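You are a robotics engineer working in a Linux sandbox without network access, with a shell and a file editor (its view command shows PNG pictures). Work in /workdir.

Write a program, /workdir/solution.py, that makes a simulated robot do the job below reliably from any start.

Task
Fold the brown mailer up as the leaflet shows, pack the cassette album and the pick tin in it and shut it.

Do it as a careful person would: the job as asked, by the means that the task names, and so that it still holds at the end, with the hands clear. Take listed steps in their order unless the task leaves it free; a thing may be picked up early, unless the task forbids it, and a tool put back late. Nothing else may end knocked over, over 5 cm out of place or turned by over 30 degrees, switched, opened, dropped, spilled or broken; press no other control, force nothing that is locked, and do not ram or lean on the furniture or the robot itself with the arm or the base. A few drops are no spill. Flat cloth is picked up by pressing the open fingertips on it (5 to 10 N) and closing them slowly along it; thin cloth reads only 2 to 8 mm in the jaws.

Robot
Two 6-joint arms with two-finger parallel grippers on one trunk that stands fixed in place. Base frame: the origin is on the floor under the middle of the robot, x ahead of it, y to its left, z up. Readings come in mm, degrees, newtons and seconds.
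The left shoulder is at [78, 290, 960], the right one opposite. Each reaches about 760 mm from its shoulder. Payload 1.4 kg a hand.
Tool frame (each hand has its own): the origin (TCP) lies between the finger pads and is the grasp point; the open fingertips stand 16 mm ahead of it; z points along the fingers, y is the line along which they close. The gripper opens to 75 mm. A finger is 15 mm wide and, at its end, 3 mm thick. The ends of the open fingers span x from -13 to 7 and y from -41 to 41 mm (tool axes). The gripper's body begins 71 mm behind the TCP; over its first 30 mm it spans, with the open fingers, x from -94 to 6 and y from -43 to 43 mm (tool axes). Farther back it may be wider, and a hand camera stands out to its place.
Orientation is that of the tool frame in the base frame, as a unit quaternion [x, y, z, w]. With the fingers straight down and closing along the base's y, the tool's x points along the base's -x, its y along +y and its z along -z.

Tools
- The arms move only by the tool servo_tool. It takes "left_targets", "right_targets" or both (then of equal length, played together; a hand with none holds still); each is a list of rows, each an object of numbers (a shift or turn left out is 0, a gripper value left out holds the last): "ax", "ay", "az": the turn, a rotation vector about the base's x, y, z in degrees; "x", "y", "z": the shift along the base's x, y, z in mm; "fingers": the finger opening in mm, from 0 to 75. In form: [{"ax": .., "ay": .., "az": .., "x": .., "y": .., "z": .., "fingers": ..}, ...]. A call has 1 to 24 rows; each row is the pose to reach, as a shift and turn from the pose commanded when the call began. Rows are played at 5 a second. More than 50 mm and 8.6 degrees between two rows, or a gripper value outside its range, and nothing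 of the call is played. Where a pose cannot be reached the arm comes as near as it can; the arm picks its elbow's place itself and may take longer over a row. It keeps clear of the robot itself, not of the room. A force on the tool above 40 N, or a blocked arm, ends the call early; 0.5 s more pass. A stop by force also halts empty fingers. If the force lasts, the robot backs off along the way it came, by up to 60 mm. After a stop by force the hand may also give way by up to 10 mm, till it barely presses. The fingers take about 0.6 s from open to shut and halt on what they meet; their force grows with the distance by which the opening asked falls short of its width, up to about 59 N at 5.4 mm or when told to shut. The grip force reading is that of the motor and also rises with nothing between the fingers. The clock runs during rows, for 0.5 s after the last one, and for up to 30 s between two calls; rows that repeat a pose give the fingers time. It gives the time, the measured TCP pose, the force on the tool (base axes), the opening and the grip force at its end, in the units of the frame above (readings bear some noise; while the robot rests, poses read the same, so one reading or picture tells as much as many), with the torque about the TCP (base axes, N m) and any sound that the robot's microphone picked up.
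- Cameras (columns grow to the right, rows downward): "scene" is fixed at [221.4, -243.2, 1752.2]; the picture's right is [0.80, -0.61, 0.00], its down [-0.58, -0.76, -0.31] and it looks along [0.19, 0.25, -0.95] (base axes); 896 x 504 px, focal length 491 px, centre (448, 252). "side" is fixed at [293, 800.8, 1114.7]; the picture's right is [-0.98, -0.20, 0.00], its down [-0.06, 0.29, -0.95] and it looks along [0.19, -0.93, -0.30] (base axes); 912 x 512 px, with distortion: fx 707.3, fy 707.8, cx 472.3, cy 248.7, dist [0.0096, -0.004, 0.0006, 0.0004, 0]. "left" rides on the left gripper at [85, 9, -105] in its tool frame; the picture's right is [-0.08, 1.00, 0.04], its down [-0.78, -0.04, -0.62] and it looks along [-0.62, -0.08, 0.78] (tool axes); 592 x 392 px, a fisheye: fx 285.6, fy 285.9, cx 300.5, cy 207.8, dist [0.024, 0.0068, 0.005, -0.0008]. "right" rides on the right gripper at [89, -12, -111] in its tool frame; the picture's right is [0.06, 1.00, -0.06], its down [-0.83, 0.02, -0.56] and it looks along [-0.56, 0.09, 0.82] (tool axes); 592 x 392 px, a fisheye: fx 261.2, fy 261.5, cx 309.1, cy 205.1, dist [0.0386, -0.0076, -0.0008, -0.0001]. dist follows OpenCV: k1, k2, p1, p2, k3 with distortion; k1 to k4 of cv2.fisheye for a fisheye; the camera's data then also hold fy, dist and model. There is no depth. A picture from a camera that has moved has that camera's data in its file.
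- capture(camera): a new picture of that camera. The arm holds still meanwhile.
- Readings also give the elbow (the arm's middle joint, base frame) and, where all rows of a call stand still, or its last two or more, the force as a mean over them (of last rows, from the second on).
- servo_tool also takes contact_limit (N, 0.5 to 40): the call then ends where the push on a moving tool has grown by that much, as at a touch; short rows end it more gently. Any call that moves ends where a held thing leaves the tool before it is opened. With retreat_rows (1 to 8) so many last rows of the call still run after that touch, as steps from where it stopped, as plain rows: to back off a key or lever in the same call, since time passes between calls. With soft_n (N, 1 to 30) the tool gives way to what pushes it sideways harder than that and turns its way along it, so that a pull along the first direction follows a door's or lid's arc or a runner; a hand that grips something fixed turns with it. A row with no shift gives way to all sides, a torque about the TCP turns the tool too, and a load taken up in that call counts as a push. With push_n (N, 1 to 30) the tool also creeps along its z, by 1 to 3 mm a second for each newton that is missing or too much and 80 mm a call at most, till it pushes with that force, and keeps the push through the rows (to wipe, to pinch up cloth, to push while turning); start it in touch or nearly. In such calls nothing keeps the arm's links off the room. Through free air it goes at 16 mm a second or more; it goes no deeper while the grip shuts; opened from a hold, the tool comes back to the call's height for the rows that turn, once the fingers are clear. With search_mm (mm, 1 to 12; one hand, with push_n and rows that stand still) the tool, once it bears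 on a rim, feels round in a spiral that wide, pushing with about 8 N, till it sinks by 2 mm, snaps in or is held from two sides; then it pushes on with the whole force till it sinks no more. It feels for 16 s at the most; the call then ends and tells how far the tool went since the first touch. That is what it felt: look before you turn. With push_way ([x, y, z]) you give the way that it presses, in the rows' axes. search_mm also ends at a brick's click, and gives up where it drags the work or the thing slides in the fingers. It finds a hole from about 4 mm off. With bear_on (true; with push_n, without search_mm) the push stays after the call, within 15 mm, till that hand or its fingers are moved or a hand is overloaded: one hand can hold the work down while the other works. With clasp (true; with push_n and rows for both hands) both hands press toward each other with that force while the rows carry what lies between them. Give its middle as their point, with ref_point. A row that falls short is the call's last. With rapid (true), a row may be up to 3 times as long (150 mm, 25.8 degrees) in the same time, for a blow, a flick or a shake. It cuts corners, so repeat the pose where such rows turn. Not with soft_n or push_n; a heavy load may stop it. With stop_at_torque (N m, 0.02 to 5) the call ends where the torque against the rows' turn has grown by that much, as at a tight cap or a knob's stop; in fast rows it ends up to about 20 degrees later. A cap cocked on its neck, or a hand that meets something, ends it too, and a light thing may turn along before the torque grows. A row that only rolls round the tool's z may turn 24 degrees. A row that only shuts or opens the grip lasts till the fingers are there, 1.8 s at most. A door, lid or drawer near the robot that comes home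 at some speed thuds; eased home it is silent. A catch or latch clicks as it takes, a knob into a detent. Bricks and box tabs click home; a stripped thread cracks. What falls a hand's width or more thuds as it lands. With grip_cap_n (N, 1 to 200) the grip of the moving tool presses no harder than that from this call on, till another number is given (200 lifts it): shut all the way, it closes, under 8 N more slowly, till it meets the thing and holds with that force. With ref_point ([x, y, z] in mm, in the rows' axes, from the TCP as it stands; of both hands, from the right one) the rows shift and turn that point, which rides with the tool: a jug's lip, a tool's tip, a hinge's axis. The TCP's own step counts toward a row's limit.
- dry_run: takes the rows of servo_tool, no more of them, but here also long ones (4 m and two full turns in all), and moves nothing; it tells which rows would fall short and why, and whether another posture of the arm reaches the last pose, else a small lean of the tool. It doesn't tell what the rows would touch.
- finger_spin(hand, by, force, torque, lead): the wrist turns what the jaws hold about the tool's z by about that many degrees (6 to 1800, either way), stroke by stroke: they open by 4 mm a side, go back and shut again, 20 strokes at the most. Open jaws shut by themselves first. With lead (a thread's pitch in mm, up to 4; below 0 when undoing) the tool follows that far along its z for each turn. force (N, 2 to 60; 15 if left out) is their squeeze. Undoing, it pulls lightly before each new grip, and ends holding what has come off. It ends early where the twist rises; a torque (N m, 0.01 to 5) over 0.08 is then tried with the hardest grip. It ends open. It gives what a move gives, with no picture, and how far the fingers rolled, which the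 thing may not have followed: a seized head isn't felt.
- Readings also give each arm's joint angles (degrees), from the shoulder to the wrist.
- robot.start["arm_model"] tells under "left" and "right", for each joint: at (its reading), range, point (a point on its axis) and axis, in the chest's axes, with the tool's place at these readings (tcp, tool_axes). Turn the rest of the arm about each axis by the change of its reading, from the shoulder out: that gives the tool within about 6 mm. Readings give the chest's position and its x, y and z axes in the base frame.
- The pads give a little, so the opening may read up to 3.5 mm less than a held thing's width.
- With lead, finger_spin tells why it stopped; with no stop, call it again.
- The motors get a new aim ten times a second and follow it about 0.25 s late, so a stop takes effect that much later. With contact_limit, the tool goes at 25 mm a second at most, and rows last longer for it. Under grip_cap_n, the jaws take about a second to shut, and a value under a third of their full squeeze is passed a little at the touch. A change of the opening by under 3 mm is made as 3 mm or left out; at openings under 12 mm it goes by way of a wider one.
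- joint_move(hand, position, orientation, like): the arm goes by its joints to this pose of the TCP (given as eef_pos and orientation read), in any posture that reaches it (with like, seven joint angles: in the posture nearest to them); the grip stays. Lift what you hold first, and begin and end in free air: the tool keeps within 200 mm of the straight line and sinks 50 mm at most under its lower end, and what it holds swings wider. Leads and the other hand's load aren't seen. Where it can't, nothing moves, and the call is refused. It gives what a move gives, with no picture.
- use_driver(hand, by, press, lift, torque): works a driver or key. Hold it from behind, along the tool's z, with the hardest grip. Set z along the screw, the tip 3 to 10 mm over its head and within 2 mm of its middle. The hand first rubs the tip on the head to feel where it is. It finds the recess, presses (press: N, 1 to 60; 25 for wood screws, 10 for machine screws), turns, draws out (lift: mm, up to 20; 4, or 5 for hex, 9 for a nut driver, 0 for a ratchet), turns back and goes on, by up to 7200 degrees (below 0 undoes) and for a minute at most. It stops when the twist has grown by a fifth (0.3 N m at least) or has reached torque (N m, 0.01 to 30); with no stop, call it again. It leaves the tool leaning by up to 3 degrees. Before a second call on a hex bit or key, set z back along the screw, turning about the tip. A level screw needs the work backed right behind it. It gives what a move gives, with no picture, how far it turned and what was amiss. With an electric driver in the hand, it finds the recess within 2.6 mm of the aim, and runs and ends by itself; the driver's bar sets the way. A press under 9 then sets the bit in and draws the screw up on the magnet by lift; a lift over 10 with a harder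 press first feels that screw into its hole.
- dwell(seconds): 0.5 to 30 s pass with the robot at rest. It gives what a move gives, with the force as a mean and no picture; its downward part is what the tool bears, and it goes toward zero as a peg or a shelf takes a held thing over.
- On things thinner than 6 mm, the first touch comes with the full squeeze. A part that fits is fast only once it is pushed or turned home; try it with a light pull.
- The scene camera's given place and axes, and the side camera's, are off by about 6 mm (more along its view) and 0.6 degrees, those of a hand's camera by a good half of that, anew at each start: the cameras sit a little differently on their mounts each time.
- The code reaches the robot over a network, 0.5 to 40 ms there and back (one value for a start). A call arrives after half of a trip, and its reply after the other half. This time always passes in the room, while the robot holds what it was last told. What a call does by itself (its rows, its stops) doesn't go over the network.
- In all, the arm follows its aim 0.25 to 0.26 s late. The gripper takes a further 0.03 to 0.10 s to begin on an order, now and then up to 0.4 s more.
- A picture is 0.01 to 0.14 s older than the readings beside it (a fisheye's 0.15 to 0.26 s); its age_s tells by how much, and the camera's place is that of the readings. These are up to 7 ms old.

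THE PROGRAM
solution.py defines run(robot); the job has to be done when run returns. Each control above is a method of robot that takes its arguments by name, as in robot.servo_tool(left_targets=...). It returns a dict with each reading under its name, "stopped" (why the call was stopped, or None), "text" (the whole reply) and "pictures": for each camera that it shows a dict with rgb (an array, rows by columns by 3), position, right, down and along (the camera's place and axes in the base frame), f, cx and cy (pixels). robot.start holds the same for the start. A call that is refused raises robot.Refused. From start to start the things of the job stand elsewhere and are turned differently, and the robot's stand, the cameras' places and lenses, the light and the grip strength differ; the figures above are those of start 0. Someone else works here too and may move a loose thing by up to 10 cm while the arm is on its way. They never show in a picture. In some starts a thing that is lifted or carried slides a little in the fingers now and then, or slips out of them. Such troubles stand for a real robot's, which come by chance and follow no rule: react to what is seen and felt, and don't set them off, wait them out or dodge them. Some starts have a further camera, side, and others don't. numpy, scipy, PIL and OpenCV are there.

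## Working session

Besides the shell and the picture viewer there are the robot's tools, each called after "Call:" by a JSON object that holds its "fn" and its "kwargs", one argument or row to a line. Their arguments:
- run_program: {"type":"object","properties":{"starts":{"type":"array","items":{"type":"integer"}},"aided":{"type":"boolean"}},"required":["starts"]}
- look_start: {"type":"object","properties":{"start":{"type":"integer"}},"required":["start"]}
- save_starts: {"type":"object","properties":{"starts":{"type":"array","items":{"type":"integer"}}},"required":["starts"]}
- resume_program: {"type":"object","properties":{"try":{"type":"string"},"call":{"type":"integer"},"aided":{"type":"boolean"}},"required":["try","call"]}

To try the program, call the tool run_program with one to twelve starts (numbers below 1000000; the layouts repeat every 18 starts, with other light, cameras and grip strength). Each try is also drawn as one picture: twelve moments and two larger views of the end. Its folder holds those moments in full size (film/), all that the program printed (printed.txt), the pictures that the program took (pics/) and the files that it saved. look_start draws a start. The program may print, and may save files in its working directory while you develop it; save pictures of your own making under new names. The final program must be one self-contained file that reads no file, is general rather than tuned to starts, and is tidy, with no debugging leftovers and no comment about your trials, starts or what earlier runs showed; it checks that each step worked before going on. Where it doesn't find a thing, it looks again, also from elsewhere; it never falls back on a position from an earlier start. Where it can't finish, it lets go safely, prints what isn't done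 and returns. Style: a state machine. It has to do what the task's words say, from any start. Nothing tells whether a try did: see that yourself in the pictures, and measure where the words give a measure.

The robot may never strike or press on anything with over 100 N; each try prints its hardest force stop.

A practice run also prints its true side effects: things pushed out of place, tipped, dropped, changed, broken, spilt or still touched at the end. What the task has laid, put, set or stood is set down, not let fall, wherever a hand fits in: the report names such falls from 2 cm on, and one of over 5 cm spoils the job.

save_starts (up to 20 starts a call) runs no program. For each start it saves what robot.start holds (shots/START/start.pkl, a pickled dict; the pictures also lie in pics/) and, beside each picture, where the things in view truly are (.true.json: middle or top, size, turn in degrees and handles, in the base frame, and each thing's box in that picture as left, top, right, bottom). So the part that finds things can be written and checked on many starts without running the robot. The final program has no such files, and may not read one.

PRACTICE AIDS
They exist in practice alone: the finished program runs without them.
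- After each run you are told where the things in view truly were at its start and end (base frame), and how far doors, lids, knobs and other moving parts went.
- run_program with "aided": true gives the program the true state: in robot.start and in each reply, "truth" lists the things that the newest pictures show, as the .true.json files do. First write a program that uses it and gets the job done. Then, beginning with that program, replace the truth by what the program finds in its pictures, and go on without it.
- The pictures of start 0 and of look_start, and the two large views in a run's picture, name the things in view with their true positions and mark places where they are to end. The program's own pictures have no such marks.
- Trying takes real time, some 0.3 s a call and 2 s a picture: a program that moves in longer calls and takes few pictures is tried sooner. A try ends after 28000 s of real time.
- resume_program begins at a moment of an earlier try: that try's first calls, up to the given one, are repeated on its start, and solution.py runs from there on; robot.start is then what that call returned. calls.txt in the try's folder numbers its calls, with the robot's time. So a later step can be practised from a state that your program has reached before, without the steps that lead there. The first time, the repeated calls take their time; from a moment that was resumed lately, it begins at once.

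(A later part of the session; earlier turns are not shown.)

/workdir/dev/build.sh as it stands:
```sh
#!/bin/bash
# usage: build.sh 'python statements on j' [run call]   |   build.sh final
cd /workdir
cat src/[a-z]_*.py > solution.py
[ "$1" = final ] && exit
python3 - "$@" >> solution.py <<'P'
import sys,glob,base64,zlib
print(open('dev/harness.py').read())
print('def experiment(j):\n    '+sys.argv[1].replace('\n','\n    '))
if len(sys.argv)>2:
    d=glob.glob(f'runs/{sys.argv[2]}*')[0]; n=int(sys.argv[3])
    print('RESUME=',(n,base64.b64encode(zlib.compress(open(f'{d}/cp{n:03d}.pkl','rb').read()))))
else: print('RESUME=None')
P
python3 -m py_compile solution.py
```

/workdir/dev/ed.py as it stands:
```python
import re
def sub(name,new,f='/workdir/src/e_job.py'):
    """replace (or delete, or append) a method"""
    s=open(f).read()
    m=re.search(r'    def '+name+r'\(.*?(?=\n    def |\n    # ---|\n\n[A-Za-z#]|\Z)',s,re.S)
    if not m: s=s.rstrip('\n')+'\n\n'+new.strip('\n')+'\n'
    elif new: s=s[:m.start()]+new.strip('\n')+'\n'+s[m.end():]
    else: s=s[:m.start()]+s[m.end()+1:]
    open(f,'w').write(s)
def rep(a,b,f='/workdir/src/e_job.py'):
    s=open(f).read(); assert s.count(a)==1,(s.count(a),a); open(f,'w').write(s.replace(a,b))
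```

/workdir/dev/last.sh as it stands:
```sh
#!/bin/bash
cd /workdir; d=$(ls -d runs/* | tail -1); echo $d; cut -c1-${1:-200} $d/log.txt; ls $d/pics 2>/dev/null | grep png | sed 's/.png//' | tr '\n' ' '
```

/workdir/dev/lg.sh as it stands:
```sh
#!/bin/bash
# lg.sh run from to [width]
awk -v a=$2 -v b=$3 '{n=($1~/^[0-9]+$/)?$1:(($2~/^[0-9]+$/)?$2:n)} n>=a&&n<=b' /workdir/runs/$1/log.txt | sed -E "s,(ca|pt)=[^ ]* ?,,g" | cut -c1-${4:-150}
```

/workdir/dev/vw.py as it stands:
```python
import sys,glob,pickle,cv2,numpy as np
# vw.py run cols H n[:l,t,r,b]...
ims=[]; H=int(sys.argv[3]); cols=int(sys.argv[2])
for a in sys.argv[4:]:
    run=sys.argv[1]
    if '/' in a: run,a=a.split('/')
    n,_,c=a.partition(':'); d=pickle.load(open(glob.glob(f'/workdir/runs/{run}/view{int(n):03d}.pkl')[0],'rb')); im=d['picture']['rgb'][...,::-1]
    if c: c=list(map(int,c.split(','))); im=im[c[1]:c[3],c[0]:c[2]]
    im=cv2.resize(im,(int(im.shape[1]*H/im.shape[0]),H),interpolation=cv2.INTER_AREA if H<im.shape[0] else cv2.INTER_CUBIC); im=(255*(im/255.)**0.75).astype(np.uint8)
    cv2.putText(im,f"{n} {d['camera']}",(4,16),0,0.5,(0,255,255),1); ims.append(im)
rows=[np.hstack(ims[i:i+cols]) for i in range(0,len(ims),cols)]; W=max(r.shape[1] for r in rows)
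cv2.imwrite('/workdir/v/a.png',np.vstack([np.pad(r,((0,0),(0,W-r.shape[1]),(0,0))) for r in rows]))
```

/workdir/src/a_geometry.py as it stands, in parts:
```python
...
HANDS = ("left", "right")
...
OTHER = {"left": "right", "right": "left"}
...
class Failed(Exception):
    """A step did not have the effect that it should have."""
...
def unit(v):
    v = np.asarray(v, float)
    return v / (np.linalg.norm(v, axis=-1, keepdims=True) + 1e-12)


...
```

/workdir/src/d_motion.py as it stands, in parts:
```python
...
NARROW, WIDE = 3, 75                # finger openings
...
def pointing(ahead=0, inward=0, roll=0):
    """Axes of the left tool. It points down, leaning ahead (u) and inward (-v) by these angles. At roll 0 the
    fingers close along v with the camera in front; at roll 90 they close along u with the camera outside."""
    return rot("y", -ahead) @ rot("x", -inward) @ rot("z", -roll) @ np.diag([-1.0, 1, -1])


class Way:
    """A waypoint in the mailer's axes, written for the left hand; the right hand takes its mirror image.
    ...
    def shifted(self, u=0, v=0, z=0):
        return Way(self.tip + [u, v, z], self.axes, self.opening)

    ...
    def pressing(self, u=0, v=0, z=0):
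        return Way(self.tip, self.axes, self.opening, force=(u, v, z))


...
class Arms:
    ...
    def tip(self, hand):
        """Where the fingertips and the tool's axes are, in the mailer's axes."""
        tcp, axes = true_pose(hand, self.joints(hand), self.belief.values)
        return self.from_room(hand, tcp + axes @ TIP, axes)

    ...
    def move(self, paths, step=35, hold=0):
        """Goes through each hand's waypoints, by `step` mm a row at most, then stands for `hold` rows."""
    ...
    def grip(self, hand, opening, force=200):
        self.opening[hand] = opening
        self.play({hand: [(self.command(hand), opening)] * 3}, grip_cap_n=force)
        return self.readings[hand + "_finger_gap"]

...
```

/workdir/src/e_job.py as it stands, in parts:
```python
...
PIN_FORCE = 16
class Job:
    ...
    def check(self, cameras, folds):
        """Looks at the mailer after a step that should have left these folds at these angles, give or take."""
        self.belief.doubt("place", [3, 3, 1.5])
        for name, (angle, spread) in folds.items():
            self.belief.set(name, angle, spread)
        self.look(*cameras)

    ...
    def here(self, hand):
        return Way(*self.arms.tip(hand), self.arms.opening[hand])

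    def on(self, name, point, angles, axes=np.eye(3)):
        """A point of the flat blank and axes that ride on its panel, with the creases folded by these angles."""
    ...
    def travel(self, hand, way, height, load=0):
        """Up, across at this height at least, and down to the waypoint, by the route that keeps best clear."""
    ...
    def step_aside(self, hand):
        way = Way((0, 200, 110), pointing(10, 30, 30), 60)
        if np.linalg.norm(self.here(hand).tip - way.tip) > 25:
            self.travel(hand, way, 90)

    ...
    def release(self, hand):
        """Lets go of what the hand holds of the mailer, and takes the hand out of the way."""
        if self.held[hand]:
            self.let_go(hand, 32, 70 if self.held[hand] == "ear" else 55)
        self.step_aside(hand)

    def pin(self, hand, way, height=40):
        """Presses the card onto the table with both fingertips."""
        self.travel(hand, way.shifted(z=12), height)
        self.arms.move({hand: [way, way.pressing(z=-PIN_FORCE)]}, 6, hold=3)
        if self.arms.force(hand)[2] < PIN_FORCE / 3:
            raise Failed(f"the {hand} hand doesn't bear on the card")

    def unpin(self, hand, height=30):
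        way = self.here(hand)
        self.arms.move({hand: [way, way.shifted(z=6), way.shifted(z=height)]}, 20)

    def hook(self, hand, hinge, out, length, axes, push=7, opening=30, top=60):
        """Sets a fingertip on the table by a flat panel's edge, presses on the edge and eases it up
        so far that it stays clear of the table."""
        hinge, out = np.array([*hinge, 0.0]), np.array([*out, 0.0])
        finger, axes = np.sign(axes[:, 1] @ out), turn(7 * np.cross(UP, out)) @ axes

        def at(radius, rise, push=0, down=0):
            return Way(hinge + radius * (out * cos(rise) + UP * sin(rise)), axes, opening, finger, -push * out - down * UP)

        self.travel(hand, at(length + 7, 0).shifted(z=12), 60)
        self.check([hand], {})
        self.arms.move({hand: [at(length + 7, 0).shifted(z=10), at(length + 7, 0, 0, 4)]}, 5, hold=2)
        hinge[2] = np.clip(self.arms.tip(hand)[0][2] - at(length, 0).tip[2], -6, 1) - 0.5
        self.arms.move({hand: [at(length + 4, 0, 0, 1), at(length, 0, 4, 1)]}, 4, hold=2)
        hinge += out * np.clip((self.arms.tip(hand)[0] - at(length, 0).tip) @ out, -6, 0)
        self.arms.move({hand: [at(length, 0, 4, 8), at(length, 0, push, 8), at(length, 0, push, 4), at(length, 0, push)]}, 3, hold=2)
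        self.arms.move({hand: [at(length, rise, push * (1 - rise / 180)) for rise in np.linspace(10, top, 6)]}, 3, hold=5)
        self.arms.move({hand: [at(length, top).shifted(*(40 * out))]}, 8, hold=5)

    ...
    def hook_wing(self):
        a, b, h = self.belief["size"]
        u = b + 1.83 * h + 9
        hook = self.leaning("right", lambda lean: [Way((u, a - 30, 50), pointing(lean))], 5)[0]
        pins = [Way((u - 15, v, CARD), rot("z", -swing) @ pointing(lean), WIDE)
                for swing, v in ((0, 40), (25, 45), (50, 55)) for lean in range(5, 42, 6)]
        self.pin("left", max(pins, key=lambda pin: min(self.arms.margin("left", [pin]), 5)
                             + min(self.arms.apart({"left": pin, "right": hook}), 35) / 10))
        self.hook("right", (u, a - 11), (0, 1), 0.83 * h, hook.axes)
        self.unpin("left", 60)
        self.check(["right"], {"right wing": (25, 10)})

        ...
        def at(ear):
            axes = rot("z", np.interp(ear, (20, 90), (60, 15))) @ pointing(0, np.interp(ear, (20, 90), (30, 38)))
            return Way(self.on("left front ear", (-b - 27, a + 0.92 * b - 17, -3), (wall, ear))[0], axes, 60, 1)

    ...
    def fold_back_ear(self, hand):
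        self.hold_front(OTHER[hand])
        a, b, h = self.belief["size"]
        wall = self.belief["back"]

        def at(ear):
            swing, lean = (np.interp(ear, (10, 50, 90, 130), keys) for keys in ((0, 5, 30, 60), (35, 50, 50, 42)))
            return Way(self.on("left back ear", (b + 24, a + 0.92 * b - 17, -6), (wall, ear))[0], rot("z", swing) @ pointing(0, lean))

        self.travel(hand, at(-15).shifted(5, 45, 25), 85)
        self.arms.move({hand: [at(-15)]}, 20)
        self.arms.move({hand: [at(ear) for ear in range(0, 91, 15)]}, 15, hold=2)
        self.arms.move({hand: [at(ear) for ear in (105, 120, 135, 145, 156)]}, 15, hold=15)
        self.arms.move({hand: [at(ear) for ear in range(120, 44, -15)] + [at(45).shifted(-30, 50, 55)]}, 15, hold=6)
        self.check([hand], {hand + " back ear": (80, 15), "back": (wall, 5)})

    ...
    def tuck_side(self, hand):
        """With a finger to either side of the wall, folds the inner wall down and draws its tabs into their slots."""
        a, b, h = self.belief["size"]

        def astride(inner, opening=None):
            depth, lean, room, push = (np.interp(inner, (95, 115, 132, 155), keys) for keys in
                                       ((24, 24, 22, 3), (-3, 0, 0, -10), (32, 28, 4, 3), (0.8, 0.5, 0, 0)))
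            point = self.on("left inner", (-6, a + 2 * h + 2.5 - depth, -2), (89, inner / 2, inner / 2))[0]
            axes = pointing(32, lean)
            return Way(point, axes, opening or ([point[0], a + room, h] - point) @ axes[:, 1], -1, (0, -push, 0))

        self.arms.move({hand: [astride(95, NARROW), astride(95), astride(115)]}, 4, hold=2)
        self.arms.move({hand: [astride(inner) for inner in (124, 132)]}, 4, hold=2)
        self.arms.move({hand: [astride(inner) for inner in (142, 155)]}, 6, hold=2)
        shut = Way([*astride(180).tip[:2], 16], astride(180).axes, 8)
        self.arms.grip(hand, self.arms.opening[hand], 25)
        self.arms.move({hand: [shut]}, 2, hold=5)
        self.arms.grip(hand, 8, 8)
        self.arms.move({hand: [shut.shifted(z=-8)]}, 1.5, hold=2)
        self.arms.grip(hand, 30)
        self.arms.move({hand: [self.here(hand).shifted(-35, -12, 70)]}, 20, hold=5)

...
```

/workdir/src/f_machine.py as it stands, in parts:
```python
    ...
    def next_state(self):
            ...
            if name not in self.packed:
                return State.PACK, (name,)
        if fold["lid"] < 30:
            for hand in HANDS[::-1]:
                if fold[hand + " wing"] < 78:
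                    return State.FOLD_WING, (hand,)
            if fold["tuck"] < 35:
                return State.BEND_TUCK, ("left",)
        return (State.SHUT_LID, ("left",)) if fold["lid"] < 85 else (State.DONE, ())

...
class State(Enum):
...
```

```bash
cd /workdir; for r in 085_start10 085_start11 086_start7 086_start8 086_start12 086_start14 086_start16; do echo -n "$r: "; grep -E ' (shut_lid|unpin) ' runs/$r/log.txt | tail -5 | sed -E 's/ (shut_lid|unpin) l\([^)]*\) g[0-9]+//; s/ (bm|ca|pt)=[^ ]*//g; s/ [lr]lw=[0-9]*//g; s/^[0-9]+ //' | tr '\n' ';'; echo; done; dev/lg.sh 086_start17 349 372 | grep -v -e '??' | cut -c1-110; dev/lg.sh 086_start2 381 391 | grep -v AID
```

```text
085_start10: e(5 0 4) F(-1 0 2)  F=91 L=62 T=114;e(-5 2 -7) F(-1 0 3)  L=78 T=102;e(4 -1 3) F(1 0 1)  F=90 L=75 T=101;e(3 2 -4) F(0 0 12)  F=89 L=91 T=88;e(5 -4 3) F(0 -1 -1)  ;
085_start11: e(5 -3 2) F(-1 1 5)  B=91 L=9 T=137;e(-4 1 -4) F(0 0 3)  F=90 L=71 T=140;e(22 -6 17) F(0 2 6)  L=50 T=101;e(4 3 -2) F(-1 1 13)  F=89 L=91 T=88;e(5 -1 3) F(1 0 -1)  ;
086_start7: e(3 -4 5) F(-2 1 6)  B=91 L=11 T=131;e(-5 1 -6) F(-1 0 3)  L=75 T=128;e(7 -2 3) F(0 1 2)  T=101;e(-1 4 -3) F(-1 1 13)  L=91 T=88;e(5 -4 5) F(0 0 -2)  ;
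086_start8: e(2 -4 2) F(-1 1 6)  B=91 L=11 T=136;e(-5 -1 -7) F(-1 0 3)  L=75 T=137;e(9 -3 1) F(0 1 3)  L=76 T=101;e(1 3 -3) F(-4 3 22)  L=92 T=88;e(4 -3 1) F(0 0 -1)  L=91;
086_start12: e(3 -4 0) F(0 1 6)  B=91 L=11 T=138;e(-5 0 -8) F(0 -1 2)  F=90 L=75;e(9 -3 -1) F(0 1 2)  F=89 L=78 T=99;e(1 1 -4) F(-5 3 23)  L=92 T=88;e(4 -4 0) F(-1 1 -1) ;
086_start14: e(3 -3 0) F(0 1 5)  B=91 L=11 T=138;e(-6 0 -7) F(0 -1 3)  L=74 T=135;e(6 -1 0) F(0 1 2)  L=76 T=100;e(-1 2 -3) F(-2 2 16)  L=91 T=89;e(4 -3 1) F(0 0 -1)  ;
086_start16: e(2 -4 1) F(-3 2 5)  B=91 L=12 T=135;e(-6 0 -9) F(-1 0 3)  L=76 T=134;e(8 -2 1) F(0 0 3)  T=100;e(0 3 -3) F(-3 3 20)  L=92 T=88;e(4 -4 2) F(0 0 -2) ;
349 AID (0.4 0.5 -0.1) [12, 42] 
349 STATE SHUT_LID left t=640
352 AID (0.1 0.7 -0.0) [20] 
353 travel l(-16 -9 82) g63 e(9 -9 13) F(-2 2 10)  bm=[427,-32,746]-86/0 L=92 T=88
355 shut_lid l(-22 -11 73) g29 e(3 -11 33) F(-1 0 12) M-20  bm=[436,-37,746]-85/0 F=90 L=91
359 shut_lid l(-23 4 70) g29 e(4 4 -10) F(1 -3 5) M-20  bm=[430,-20,746]-86/0 F=89
360 shut_lid l(-39 9 60) g66 e(15 9 -20) F(4 3 14)  bm=[399,-12,746]-83/0 T=89
   !! 361 stopped in row 6 (left hand): the force on the tool passed its limit at 50 N (the readings
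361 shut_lid l(-36 8 62) g66 e(20 8 4) F(0 7 16)  bm=[398,-12,746]-83/0 
FAIL While trying to shut the lid: a move was stopped: stopped in row 6 (left hand): the force on the tool pas
362 let_go l(-35 8 63) g66 e(0 0 1) F(0 4 14)  
364 let_go l(-43 39 91) g66 e(-7 5 -8) F(1 -1 -1)  bm=[398,-11,746]-83/0 
365 let_go r(4 203 111) g60 e(0 0 0) F(-2 -1 0)  
367 let_go r(-4 226 150) g60 e(0 1 0) F(0 0 -1)  
368 travel l(-6 204 104) g60 e(-6 4 -6) F(-2 0 0)  
369 travel r(-3 198 109) g60 e(-3 -2 -1) F(0 0 0)  
372 AID (-0.2 -0.5 -0.2) [48, 58] 
372 STATE DONE t=673
381 STATE SHUT_LID left t=675
385 travel l(46 -3 212) g30 e(0 -3 -2) F(0 0 1)  B=91
386 shut_lid l(29 -3 136) g29 e(6 -3 3) F(0 0 5)  bm=[371,9,732]-80/0 L=10 T=138
387 shut_lid l(-27 1 68) g29 e(-2 1 -4) F(-1 -1 3)  bm=[369,11,732]-80/0 llw=88 rlw=88 L=73
388 shut_lid l(-42 -1 75) g67 e(10 -1 2) F(0 1 2)  bm=[373,10,732]-79/0 L=74 T=80
390 shut_lid l(-48 2 52) g66 e(5 2 0) F(-4 4 23)  bm=[372,8,732]-79/0 llw=89 F=91 rlw=89 L=87 T=43
391 unpin l(-42 0 126) g67 e(6 -2 4) F(-2 0 -1)  bm=[373,7,732]-79/0 llw=88 rlw=88 L=53 T=69
```

```bash
cd /workdir && for s in 12 2 5 8 14; do echo == $s; awk '/STATE/{p=($3=="HOOK_WING")} p&&/ hook /' runs/086_start$s/log.txt | awk 'NR%5!=0' | sed -E 's/^[0-9]+ hook r//; s/ g[0-9]+//; s/ bm=[^ ]*/ bm/' | paste - - - - ; done; dev/lg.sh 086_start4 119 124;  dev/lg.sh 086_start7 142 147; for r in runs/08[56]_*; do grep -E ' fold_(back|front)_ear ' $r/log.txt | awk '{k=$2 substr($3,1,1)} k!=p&&p{print l} {p=k;l=$0} END{print l}' | grep -oE '[lr][fb]e=[0-9]+' | tr '\n' ' '; echo -n '| '; done
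```

```text
== 12
(179 123 0) e(-5 -3 -1) F(-1 1 10)  	(179 120 1) e(-4 1 1) F(-5 5 9)  	(181 113 2) e(-2 -6 2) F(-2 5 4)  	(182 78 45) e(-1 -16 1) F(2 0 -1)  rlw=11
(180 129 1) e(-3 3 0) F(0 0 3)  rlw=2	(181 115 3) e(-2 -4 2) F(0 2 1)  rlw=5	(182 113 3) e(-1 -2 3) F(-3 6 1)  	(182 83 50) e(-2 -7 4) F(3 2 1)  rlw=70
== 2
(167 126 -1) e(-4 2 -2) F(-1 1 7)  	(169 115 0) e(-2 -2 1) F(-3 3 3)  	(168 112 1) e(-2 -3 2) F(1 5 5)  	(175 77 42) e(4 -15 3) F(-3 1 0)  rlw=3
(164 127 0) e(-7 2 -2) F(0 0 4)  rlw=2	(169 113 2) e(-2 -4 2) F(-3 4 1)  rlw=3	(169 111 1) e(-2 -2 2) F(-1 6 1)  rlw=1	(170 85 42) e(-1 -4 2) F(-2 4 1)  rlw=68
== 5
(174 126 0) e(-2 1 -1) F(0 0 3)  	(176 115 1) e(1 -3 1) F(-1 4 2)  	(177 114 2) e(1 -1 2) F(-1 7 0)  	(181 76 45) e(5 -16 5) F(0 0 0)  rlw=6
(175 126 0) e(-1 0 -2) F(0 0 8)  rlw=2	(174 116 0) e(-2 -2 1) F(-2 4 4)  rlw=3	(175 114 0) e(-1 -2 1) F(-1 7 6)  rlw=2	(175 91 40) e(-1 -2 0) F(0 3 1)  rlw=64
== 8
(172 135 1) e(-3 5 -1) F(-2 1 8)  	(173 118 3) e(-2 -6 2) F(-3 4 1)  	(174 116 3) e(-1 -2 2) F(-1 5 1)  	(181 76 51) e(6 -17 8) F(-3 2 0)  rlw=10
(172 132 1) e(-3 1 -1) F(-1 1 5)  rlw=2	(175 119 2) e(0 -4 2) F(-2 4 1)  rlw=5	(174 117 3) e(-1 -2 3) F(-3 9 2)  	(179 80 49) e(4 -14 5) F(-3 4 -1)  rlw=80
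== 14
(178 135 0) e(-1 1 -2) F(-2 0 1)  	(180 123 2) e(1 -4 2) F(-3 4 1)  rlw=1	(180 121 0) e(1 -2 1) F(1 6 1)  rlw=0	(181 87 47) e(2 -11 4) F(-1 0 0)  rlw=23
119 AID (-0.5 -0.3 0.1) [183, 145] 
120 travel l(86 180 41) g3 e(-2 1 -1) F(0 0 1)  
121 fold_back_ear l(78 139 18) g2 e(-4 5 1) F(-1 4 2)  bm=[414,-4,748]-93/0 lbe=-9 B=60
122 fold_back_ear l(26 103 38) g3 e(-3 -2 0) F(1 0 -1)  bm=[414,-4,748]-92/0 lbe=-8 B=59
123 fold_back_ear l(48 62 35) g3 e(3 -4 2) F(-1 1 1)  
124 fold_back_ear l(14 180 85) g3 e(-1 -1 -2) F(2 0 -1)  
142 AID (-0.3 -0.6 0.1) [95, 81] 
143 travel r(85 179 40) g2 e(-1 2 -1) F(0 0 1)  
144 fold_back_ear r(76 135 14) g2 e(-5 3 -2) F(0 2 1)  bm=[410,-16,733]-88/1 rbe=-16 F=89
145 fold_back_ear r(28 102 40) g2 e(-3 -3 1) F(1 0 -1)  bm=[410,-16,732]-88/0 rbe=-6 F=88 B=65
146 fold_back_ear r(47 62 34) g2 e(2 -3 2) F(-1 1 1)  bm=[410,-16,732]-89/0
147 fold_back_ear r(16 178 88) g2 e(0 -1 1) F(2 0 -1)  
lbe=83 lfe=86 rbe=84 rfe=89 | lbe=85 lfe=86 rbe=83 rfe=84 | lbe=84 lfe=89 rbe=85 rfe=88 | | lbe=84 lfe=89 rbe=81 rfe=90 | lbe=85 lfe=86 rbe=86 rfe=87 | lbe=85 lfe=87 rbe=85 rfe=87 | lbe=87 lfe=87 rbe=86 rfe=87 | lbe=86 lfe=86 rbe=88 rfe=87 | lbe=86 lfe=90 rbe=82 rfe=86 | lbe=85 lfe=87 rbe=88 rfe=85 | lbe=85 lfe=89 rbe=88 rfe=87 | lbe=83 lfe=87 rbe=85 rfe=85 | 
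```

```bash
cd /workdir && python3 - <<'P'
import sys; sys.path.insert(0,'dev')
from ed import *
F='/workdir/src/f_machine.py'
rep('''        self.arms.grip(hand, 8, 8)
        self.arms.move({hand: [shut.shifted(z=-8)]}, 1.5, hold=2)
''','''        for squeeze in (8, 13, 16):
            if self.arms.sounds.count("click") < 2:
                self.arms.grip(hand, 8, squeeze)
                self.arms.move({hand: [Way([*shut.tip[:2], self.here(hand).tip[2] - 13], shut.axes, 8)]}, 1.5, hold=3)
''')
rep('''        self.arms.move({hand: [astride(95, NARROW)''','''        self.arms.sounds = ""
        self.arms.move({hand: [astride(95, NARROW)''')
rep('''        self.travel(hand, at(-15).shifted(5, 45, 25), 85)
        self.arms.move({hand: [at(-15)]}, 20)''','''        self.travel(hand, at(-15).shifted(13, 45, 25), 85)
        self.arms.move({hand: [at(-15).shifted(13, 0, 3)]}, 20)''')
rep('''push * (1 - rise / 180))''','''push + (4.5 - push) * rise / top)''')
rep('0.83 * h, hook.axes)','0.83 * h, hook.axes, 11)')
rep('''def pin(self, hand, way, height=40):''','''def pin(self, hand, way, height=40, force=(0, 0, -PIN_FORCE)):''')
rep('way.pressing(z=-PIN_FORCE)]}, 6','way.pressing(*force)]}, 6')
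rep('''"right": hook}), 35) / 10))''','''"right": hook}), 35) / 10), force=(0, -3, -18))''')
sub('shut_lid','''
    def on_lid(self, lid, lean, opening, force=4):
        """The rear fingertip on the lid, near the tuck flap."""
        a, b, h = self.belief["size"]
        return Way(self.on("lid", (3 * b + h - 41, 0, 0), (91, lid))[0], pointing(lean, 36, 90), opening, 1, (0, 0, -force))

    def shut_lid(self, hand):
        """Squeezes the tuck flap toward the lid between two fingertips, and lowers both till the flap is in the tray."""
        self.release(OTHER[hand])
        self.check([hand], {})
        a, b, h = self.belief["size"]
        crease, start, tuck = 3 * b + h - 6, self.belief["lid"], min(self.belief["tuck"], 75)

        def astride(lid, tuck, reach=35, force=0, room=0):
            front = self.on("tuck", (crease + reach, 0, 0), (91, lid, tuck))[0]
            back = self.on("lid", (crease - 35, 0, 0), (91, lid))[0]
            axes = pointing(max(lid + tuck / 2 - 90, 38 - tuck / 2, -8), 36, 90)
            return Way(front, axes, min((back - front) @ axes[:, 1] + room, WIDE), -1, force * unit([b, 0, h] - front))

        first, lid = astride(start, tuck, 42, 0, 28), min(start + 8, 42)
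        self.travel(hand, first.shifted(10, 0, 14), 150)
        self.arms.move({hand: [first, astride(lid, tuck + 15, 41, 1, 28), astride(lid + 2, 100, 38, 4, 20),
                               astride(lid + 4, 120, 36, 4, 4), astride(lid + 6, 135, 35, 3)]}, 5, hold=2)
        if np.linalg.norm(self.here(hand).tip - astride(lid + 6, 135).tip) > 22:
            raise Failed("the fingers didn't get astride the tuck flap")
        self.arms.move({hand: [astride(angle, 135).pressing(z=-3) for angle in np.linspace(lid + 6, 73, 7)]}, 6, hold=2)
        self.arms.move({hand: [self.on_lid(75, 24, 36), self.on_lid(76, 4, 50), self.on_lid(80, 0, 66)]}, 4, hold=2)
        self.press_home(hand)

    def press_lid(self, hand):
        self.travel(hand, self.on_lid(self.belief["lid"] - 12, 0, 66, 0), 130)
        self.press_home(hand)

    def press_home(self, hand):
        self.arms.move({hand: [self.on_lid(84, 2, 66), self.on_lid(91, 5, 66), self.on_lid(91, 5, 66, 18)]}, 4, hold=20)
        self.arms.move({hand: [self.on_lid(91, 5, 66, 0), self.on_lid(91, 5, 66).shifted(z=8)]}, 2)
        self.unpin(hand, 60)
        self.step_aside(hand)
        self.check(HANDS, {"lid": (90, 10), "tuck": (90, 5)})
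''')
rep('''        return (State.SHUT_LID, ("left",)) if fold["lid"] < 85 else (State.DONE, ())''','''        if fold["lid"] < 87:
            return State.SHUT_LID if fold["lid"] < 60 else State.PRESS_LID, ("left",)
        return State.DONE, ()''',F)
rep('''    DONE =''','''    PRESS_LID = "press the lid home"
    DONE =''',F)
P
dev/build.sh 'h="right"; w=j.here(h); w=Way([-7,97,0],pointing(32,-10),8)
for sq in (13,16,20):
    j.arms.grip(h,8,sq); j.arms.move({h:[w.shifted(z=j.here(h).tip[2]-13)]},1.5,hold=3)
snap("left","right")' 086_start5 219
```

```text
(no output)
```

Call:
{"fn": "resume_program", "kwargs": {
  "try": "086_start5",
  "call": 219,
  "aided": true
}}

```text
start 5: the program ran to its end; ended at 406 s after 8 calls; force stops 0; side effects: order is still touched; order left back ear is still touched; order right side is still touched; order right inner is still touched; picture: runs/087_start5/film.png
truly, at the start (base frame, mm): brown mailer middle [297.0, -27.0, 747.0], turned -103.0 degrees; cassette album middle [426.0, 261.0, 780.0], turned -85.0 degrees; brown mailer inside top [301.0, -28.0, 749.0], turned -103.0 degrees; pick tin middle [357.0, -467.0, 754.0], turned -48.0 degrees; brown mailer right inner wall middle [256.0, -207.0, 747.0], turned to 0.0 degrees (shut 90.0, open 0.0); brown mailer right back ear middle [358.0, -166.0, 747.0], turned to 0.0 degrees (shut 90.0, open 0.0); brown mailer right wall top middle [263.0, -178.0, 747.0], turned to 0.0 degrees (shut 90.0, open 0.0); brown mailer right outer wall middle [269.0, -148.0, 747.0], turned to 0.0 degrees (shut 90.0, open 0.0); brown mailer right lid wing middle [452.0, -170.0, 747.0], turned to 0.0 degrees (shut 90.0, open 0.0); brown mailer right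 front ear middle [182.0, -126.0, 747.0], turned to -0.0 degrees (shut 90.0, open 0.0); brown mailer back wall middle [386.0, -47.0, 747.0], turned to -0.0 degrees (shut 90.0, open 0.0); brown mailer left inner wall middle [337.0, 154.0, 747.0], turned to 0.0 degrees (shut 90.0, open 0.0); brown mailer lid middle [474.0, -66.0, 747.0], turned to -0.0 degrees (shut 90.0, open 0.0); brown mailer left wall top middle [330.0, 125.0, 747.0], turned to 0.0 degrees (shut 90.0, open 0.0); brown mailer front wall middle [207.0, -7.0, 747.0], turned to 0.0 degrees (shut 90.0, open 0.0); brown mailer left front ear middle [235.0, 113.0, 747.0], turned to -0.0 degrees (shut 90.0, open 0.0)
truly, at the end (base frame, mm): brown mailer middle [420.0, -3.0, 747.0], turned -91.0 degrees; cassette album middle [421.0, 353.0, 780.0], turned -1.0 degrees; brown mailer inside top [424.0, -3.0, 749.0], turned -91.0 degrees; pick tin middle [357.0, -467.0, 754.0], turned -48.0 degrees; brown mailer right outer wall middle [417.0, -101.0, 774.0], turned to 90.5 degrees (shut 90.0, open 0.0); brown mailer right inner wall middle [417.0, -95.0, 778.0], turned to 118.4 degrees (shut 90.0, open 0.0); brown mailer left back ear middle [460.0, 98.0, 774.0], turned to 72.5 degrees (shut 90.0, open 0.0); brown mailer right front ear middle [379.0, -97.0, 775.0], turned to 90.0 degrees (shut 90.0, open 0.0); brown mailer right wall top middle [417.0, -97.0, 803.0], turned to 61.2 degrees (shut 90.0, open 0.0); brown mailer left outer wall middle [423.0, 122.0, 748.0], turned to 0.7 degrees (shut 90.0, open 0.0); brown mailer right back ear middle [454.0, -98.0, 774.0], turned to 90.0 degrees (shut 90.0, open 0.0); brown mailer left front ear middle [383.0, 93.0, 775.0], turned to 86.8 degrees (shut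 90.0, open 0.0); brown mailer left wall top middle [423.0, 152.0, 748.0], turned to 0.1 degrees (shut 90.0, open 0.0); brown mailer left inner wall middle [424.0, 182.0, 749.0], turned to 0.0 degrees (shut 90.0, open 0.0); brown mailer left lid wing middle [492.0, 101.0, 865.0], turned to 0.1 degrees (shut 90.0, open 0.0); brown mailer front wall middle [353.0, -2.0, 774.0], turned to 85.2 degrees (shut 90.0, open 0.0)
truly, parts that move: brown mailer right inner wall turns from 90 (shut) to 0 (open) degrees: 0 at the start, -0.4 to 122.4 on the way, 118.4 at the end; brown mailer right back ear turns from 90 (shut) to 0 (open) degrees: 0 at the start, -16.9 to 155.2 on the way, 90 at the end; brown mailer right wall top turns from 90 (shut) to 0 (open) degrees: 0 at the start, 0 to 61.2 on the way, 61.2 at the end; brown mailer right outer wall turns from 90 (shut) to 0 (open) degrees: 0 at the start, 0 to 90.6 on the way, 90.5 at the end; brown mailer right lid wing turns from 90 (shut) to 0 (open) degrees: 0 at the start, -2.4 to 63.7 on the way, 10.8 at the end; brown mailer right front ear turns from 90 (shut) to 0 (open) degrees: -0 at the start, -33.5 to 151.7 on the way, 90 at the end; brown mailer back wall turns from 90 (shut) to 0 (open) degrees: -0 at the start, -0 to 142.3 on the way, 64.9 at the end; brown mailer left inner wall turns from 90 (shut) to 0 (open) degrees: 0 at the start, 0 to 0 on the way, 0 at the end
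```

```bash
cd /workdir; dev/last.sh 130
```

```text
runs/087_start5
221 experiment r(-3 96 8) g15 e(4 -1 8) F(-5 3 20)  bm=[419,-4,747]-91/0 ca=[421,353,780]-1/0 pt=[357,-467,754]-48/0 riw=119 rbe=9
223 experiment r(-2 96 4) g16 e(5 -1 9) F(-5 3 23)  bm=[419,-3,747]-91/0 rwt=61
225 experiment r(-2 96 2) g15 e(5 -1 11) F(-7 4 29)  bm=[420,-3,747]-91/0 riw=118
227 snap ('left', 'right') 
END bm=[420,-3,747]-91/0 ca=[421,353,780]-1/0 pt=[357,-467,754]-48/0 riw=118 rbe=90 rwt=61 row=90 rlw=11 rfe=90 B=65 L=-1 F=85 lfe
263_left 264_right 
```

```bash
cd /workdir && python3 dev/vw.py 087_start5 2 480 226:60,40,560,392 227:60,0,560,340; dev/lg.sh 086_start5 228 300 125 | grep -E 'tuck_side|roll_side|hold_ear' | sed -E 's/ bm=[^ ]*//; s/ [lr][fb]e=[0-9]*//g' | head -22
```

```text
242 roll_side r(-4 68 64) g4 e(2 2 1) F(0 0 -1)  riw=77 rwt=35 row=64 B=79
247 hold_ear l(28 101 33) g36 e(0 2 1) F(0 0 1)  
249 hold_ear l(23 109 23) g2 e(-1 2 1) F(-2 1 13)  riw=80 row=61 low=0
250 hold_ear l(28 110 29) g2 e(3 1 2) F(0 0 0)  row=59
251 tuck_side r(-4 95 53) g58 e(2 -1 1) F(0 0 1)  riw=66 rwt=27 row=20
252 tuck_side r(-4 83 45) g33 e(2 -1 2) F(-1 1 0)  riw=69 rwt=29 row=29
253 tuck_side r(5 81 25) g36 e(13 -5 6) F(0 1 4)  riw=68 row=31 B=87
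255 tuck_side r(3 91 21) g8 e(10 -6 5) F(1 -3 3)  riw=66 row=33
257 tuck_side r(6 92 15) g8 e(13 -5 7) F(1 -1 7)  riw=65
259 tuck_side r(-31 79 82) g30 e(3 -2 2) F(0 0 -1)  riw=58 rwt=26 row=35
276 roll_side r(-6 67 63) g3 e(0 1 0) F(0 0 -1)  riw=78 rwt=35 row=64 B=79
281 hold_ear l(28 105 30) g35 e(-2 -1 -1) F(0 0 1)  
283 hold_ear l(21 107 21) g2 e(-3 0 -1) F(1 0 6)  riw=69 rwt=31 row=46 rlw=3
284 hold_ear l(24 107 26) g2 e(1 0 2) F(0 0 0)  rlw=11
285 tuck_side r(-6 95 53) g60 e(0 -1 1) F(0 -1 1)  riw=63 rwt=28 row=23
286 tuck_side r(-3 82 46) g33 e(3 -2 3) F(-1 1 0)  riw=66 row=34
287 tuck_side r(0 86 29) g39 e(8 0 10) F(-5 0 14)  row=32 F=87
289 tuck_side r(1 104 31) g8 e(8 7 15) F(-7 -2 20)  row=22
291 tuck_side r(5 119 25) g8 e(12 22 17) F(-7 3 25)  row=3
293 tuck_side r(-39 82 82) g30 e(2 -4 2) F(0 0 -1)  row=8 F=82
```

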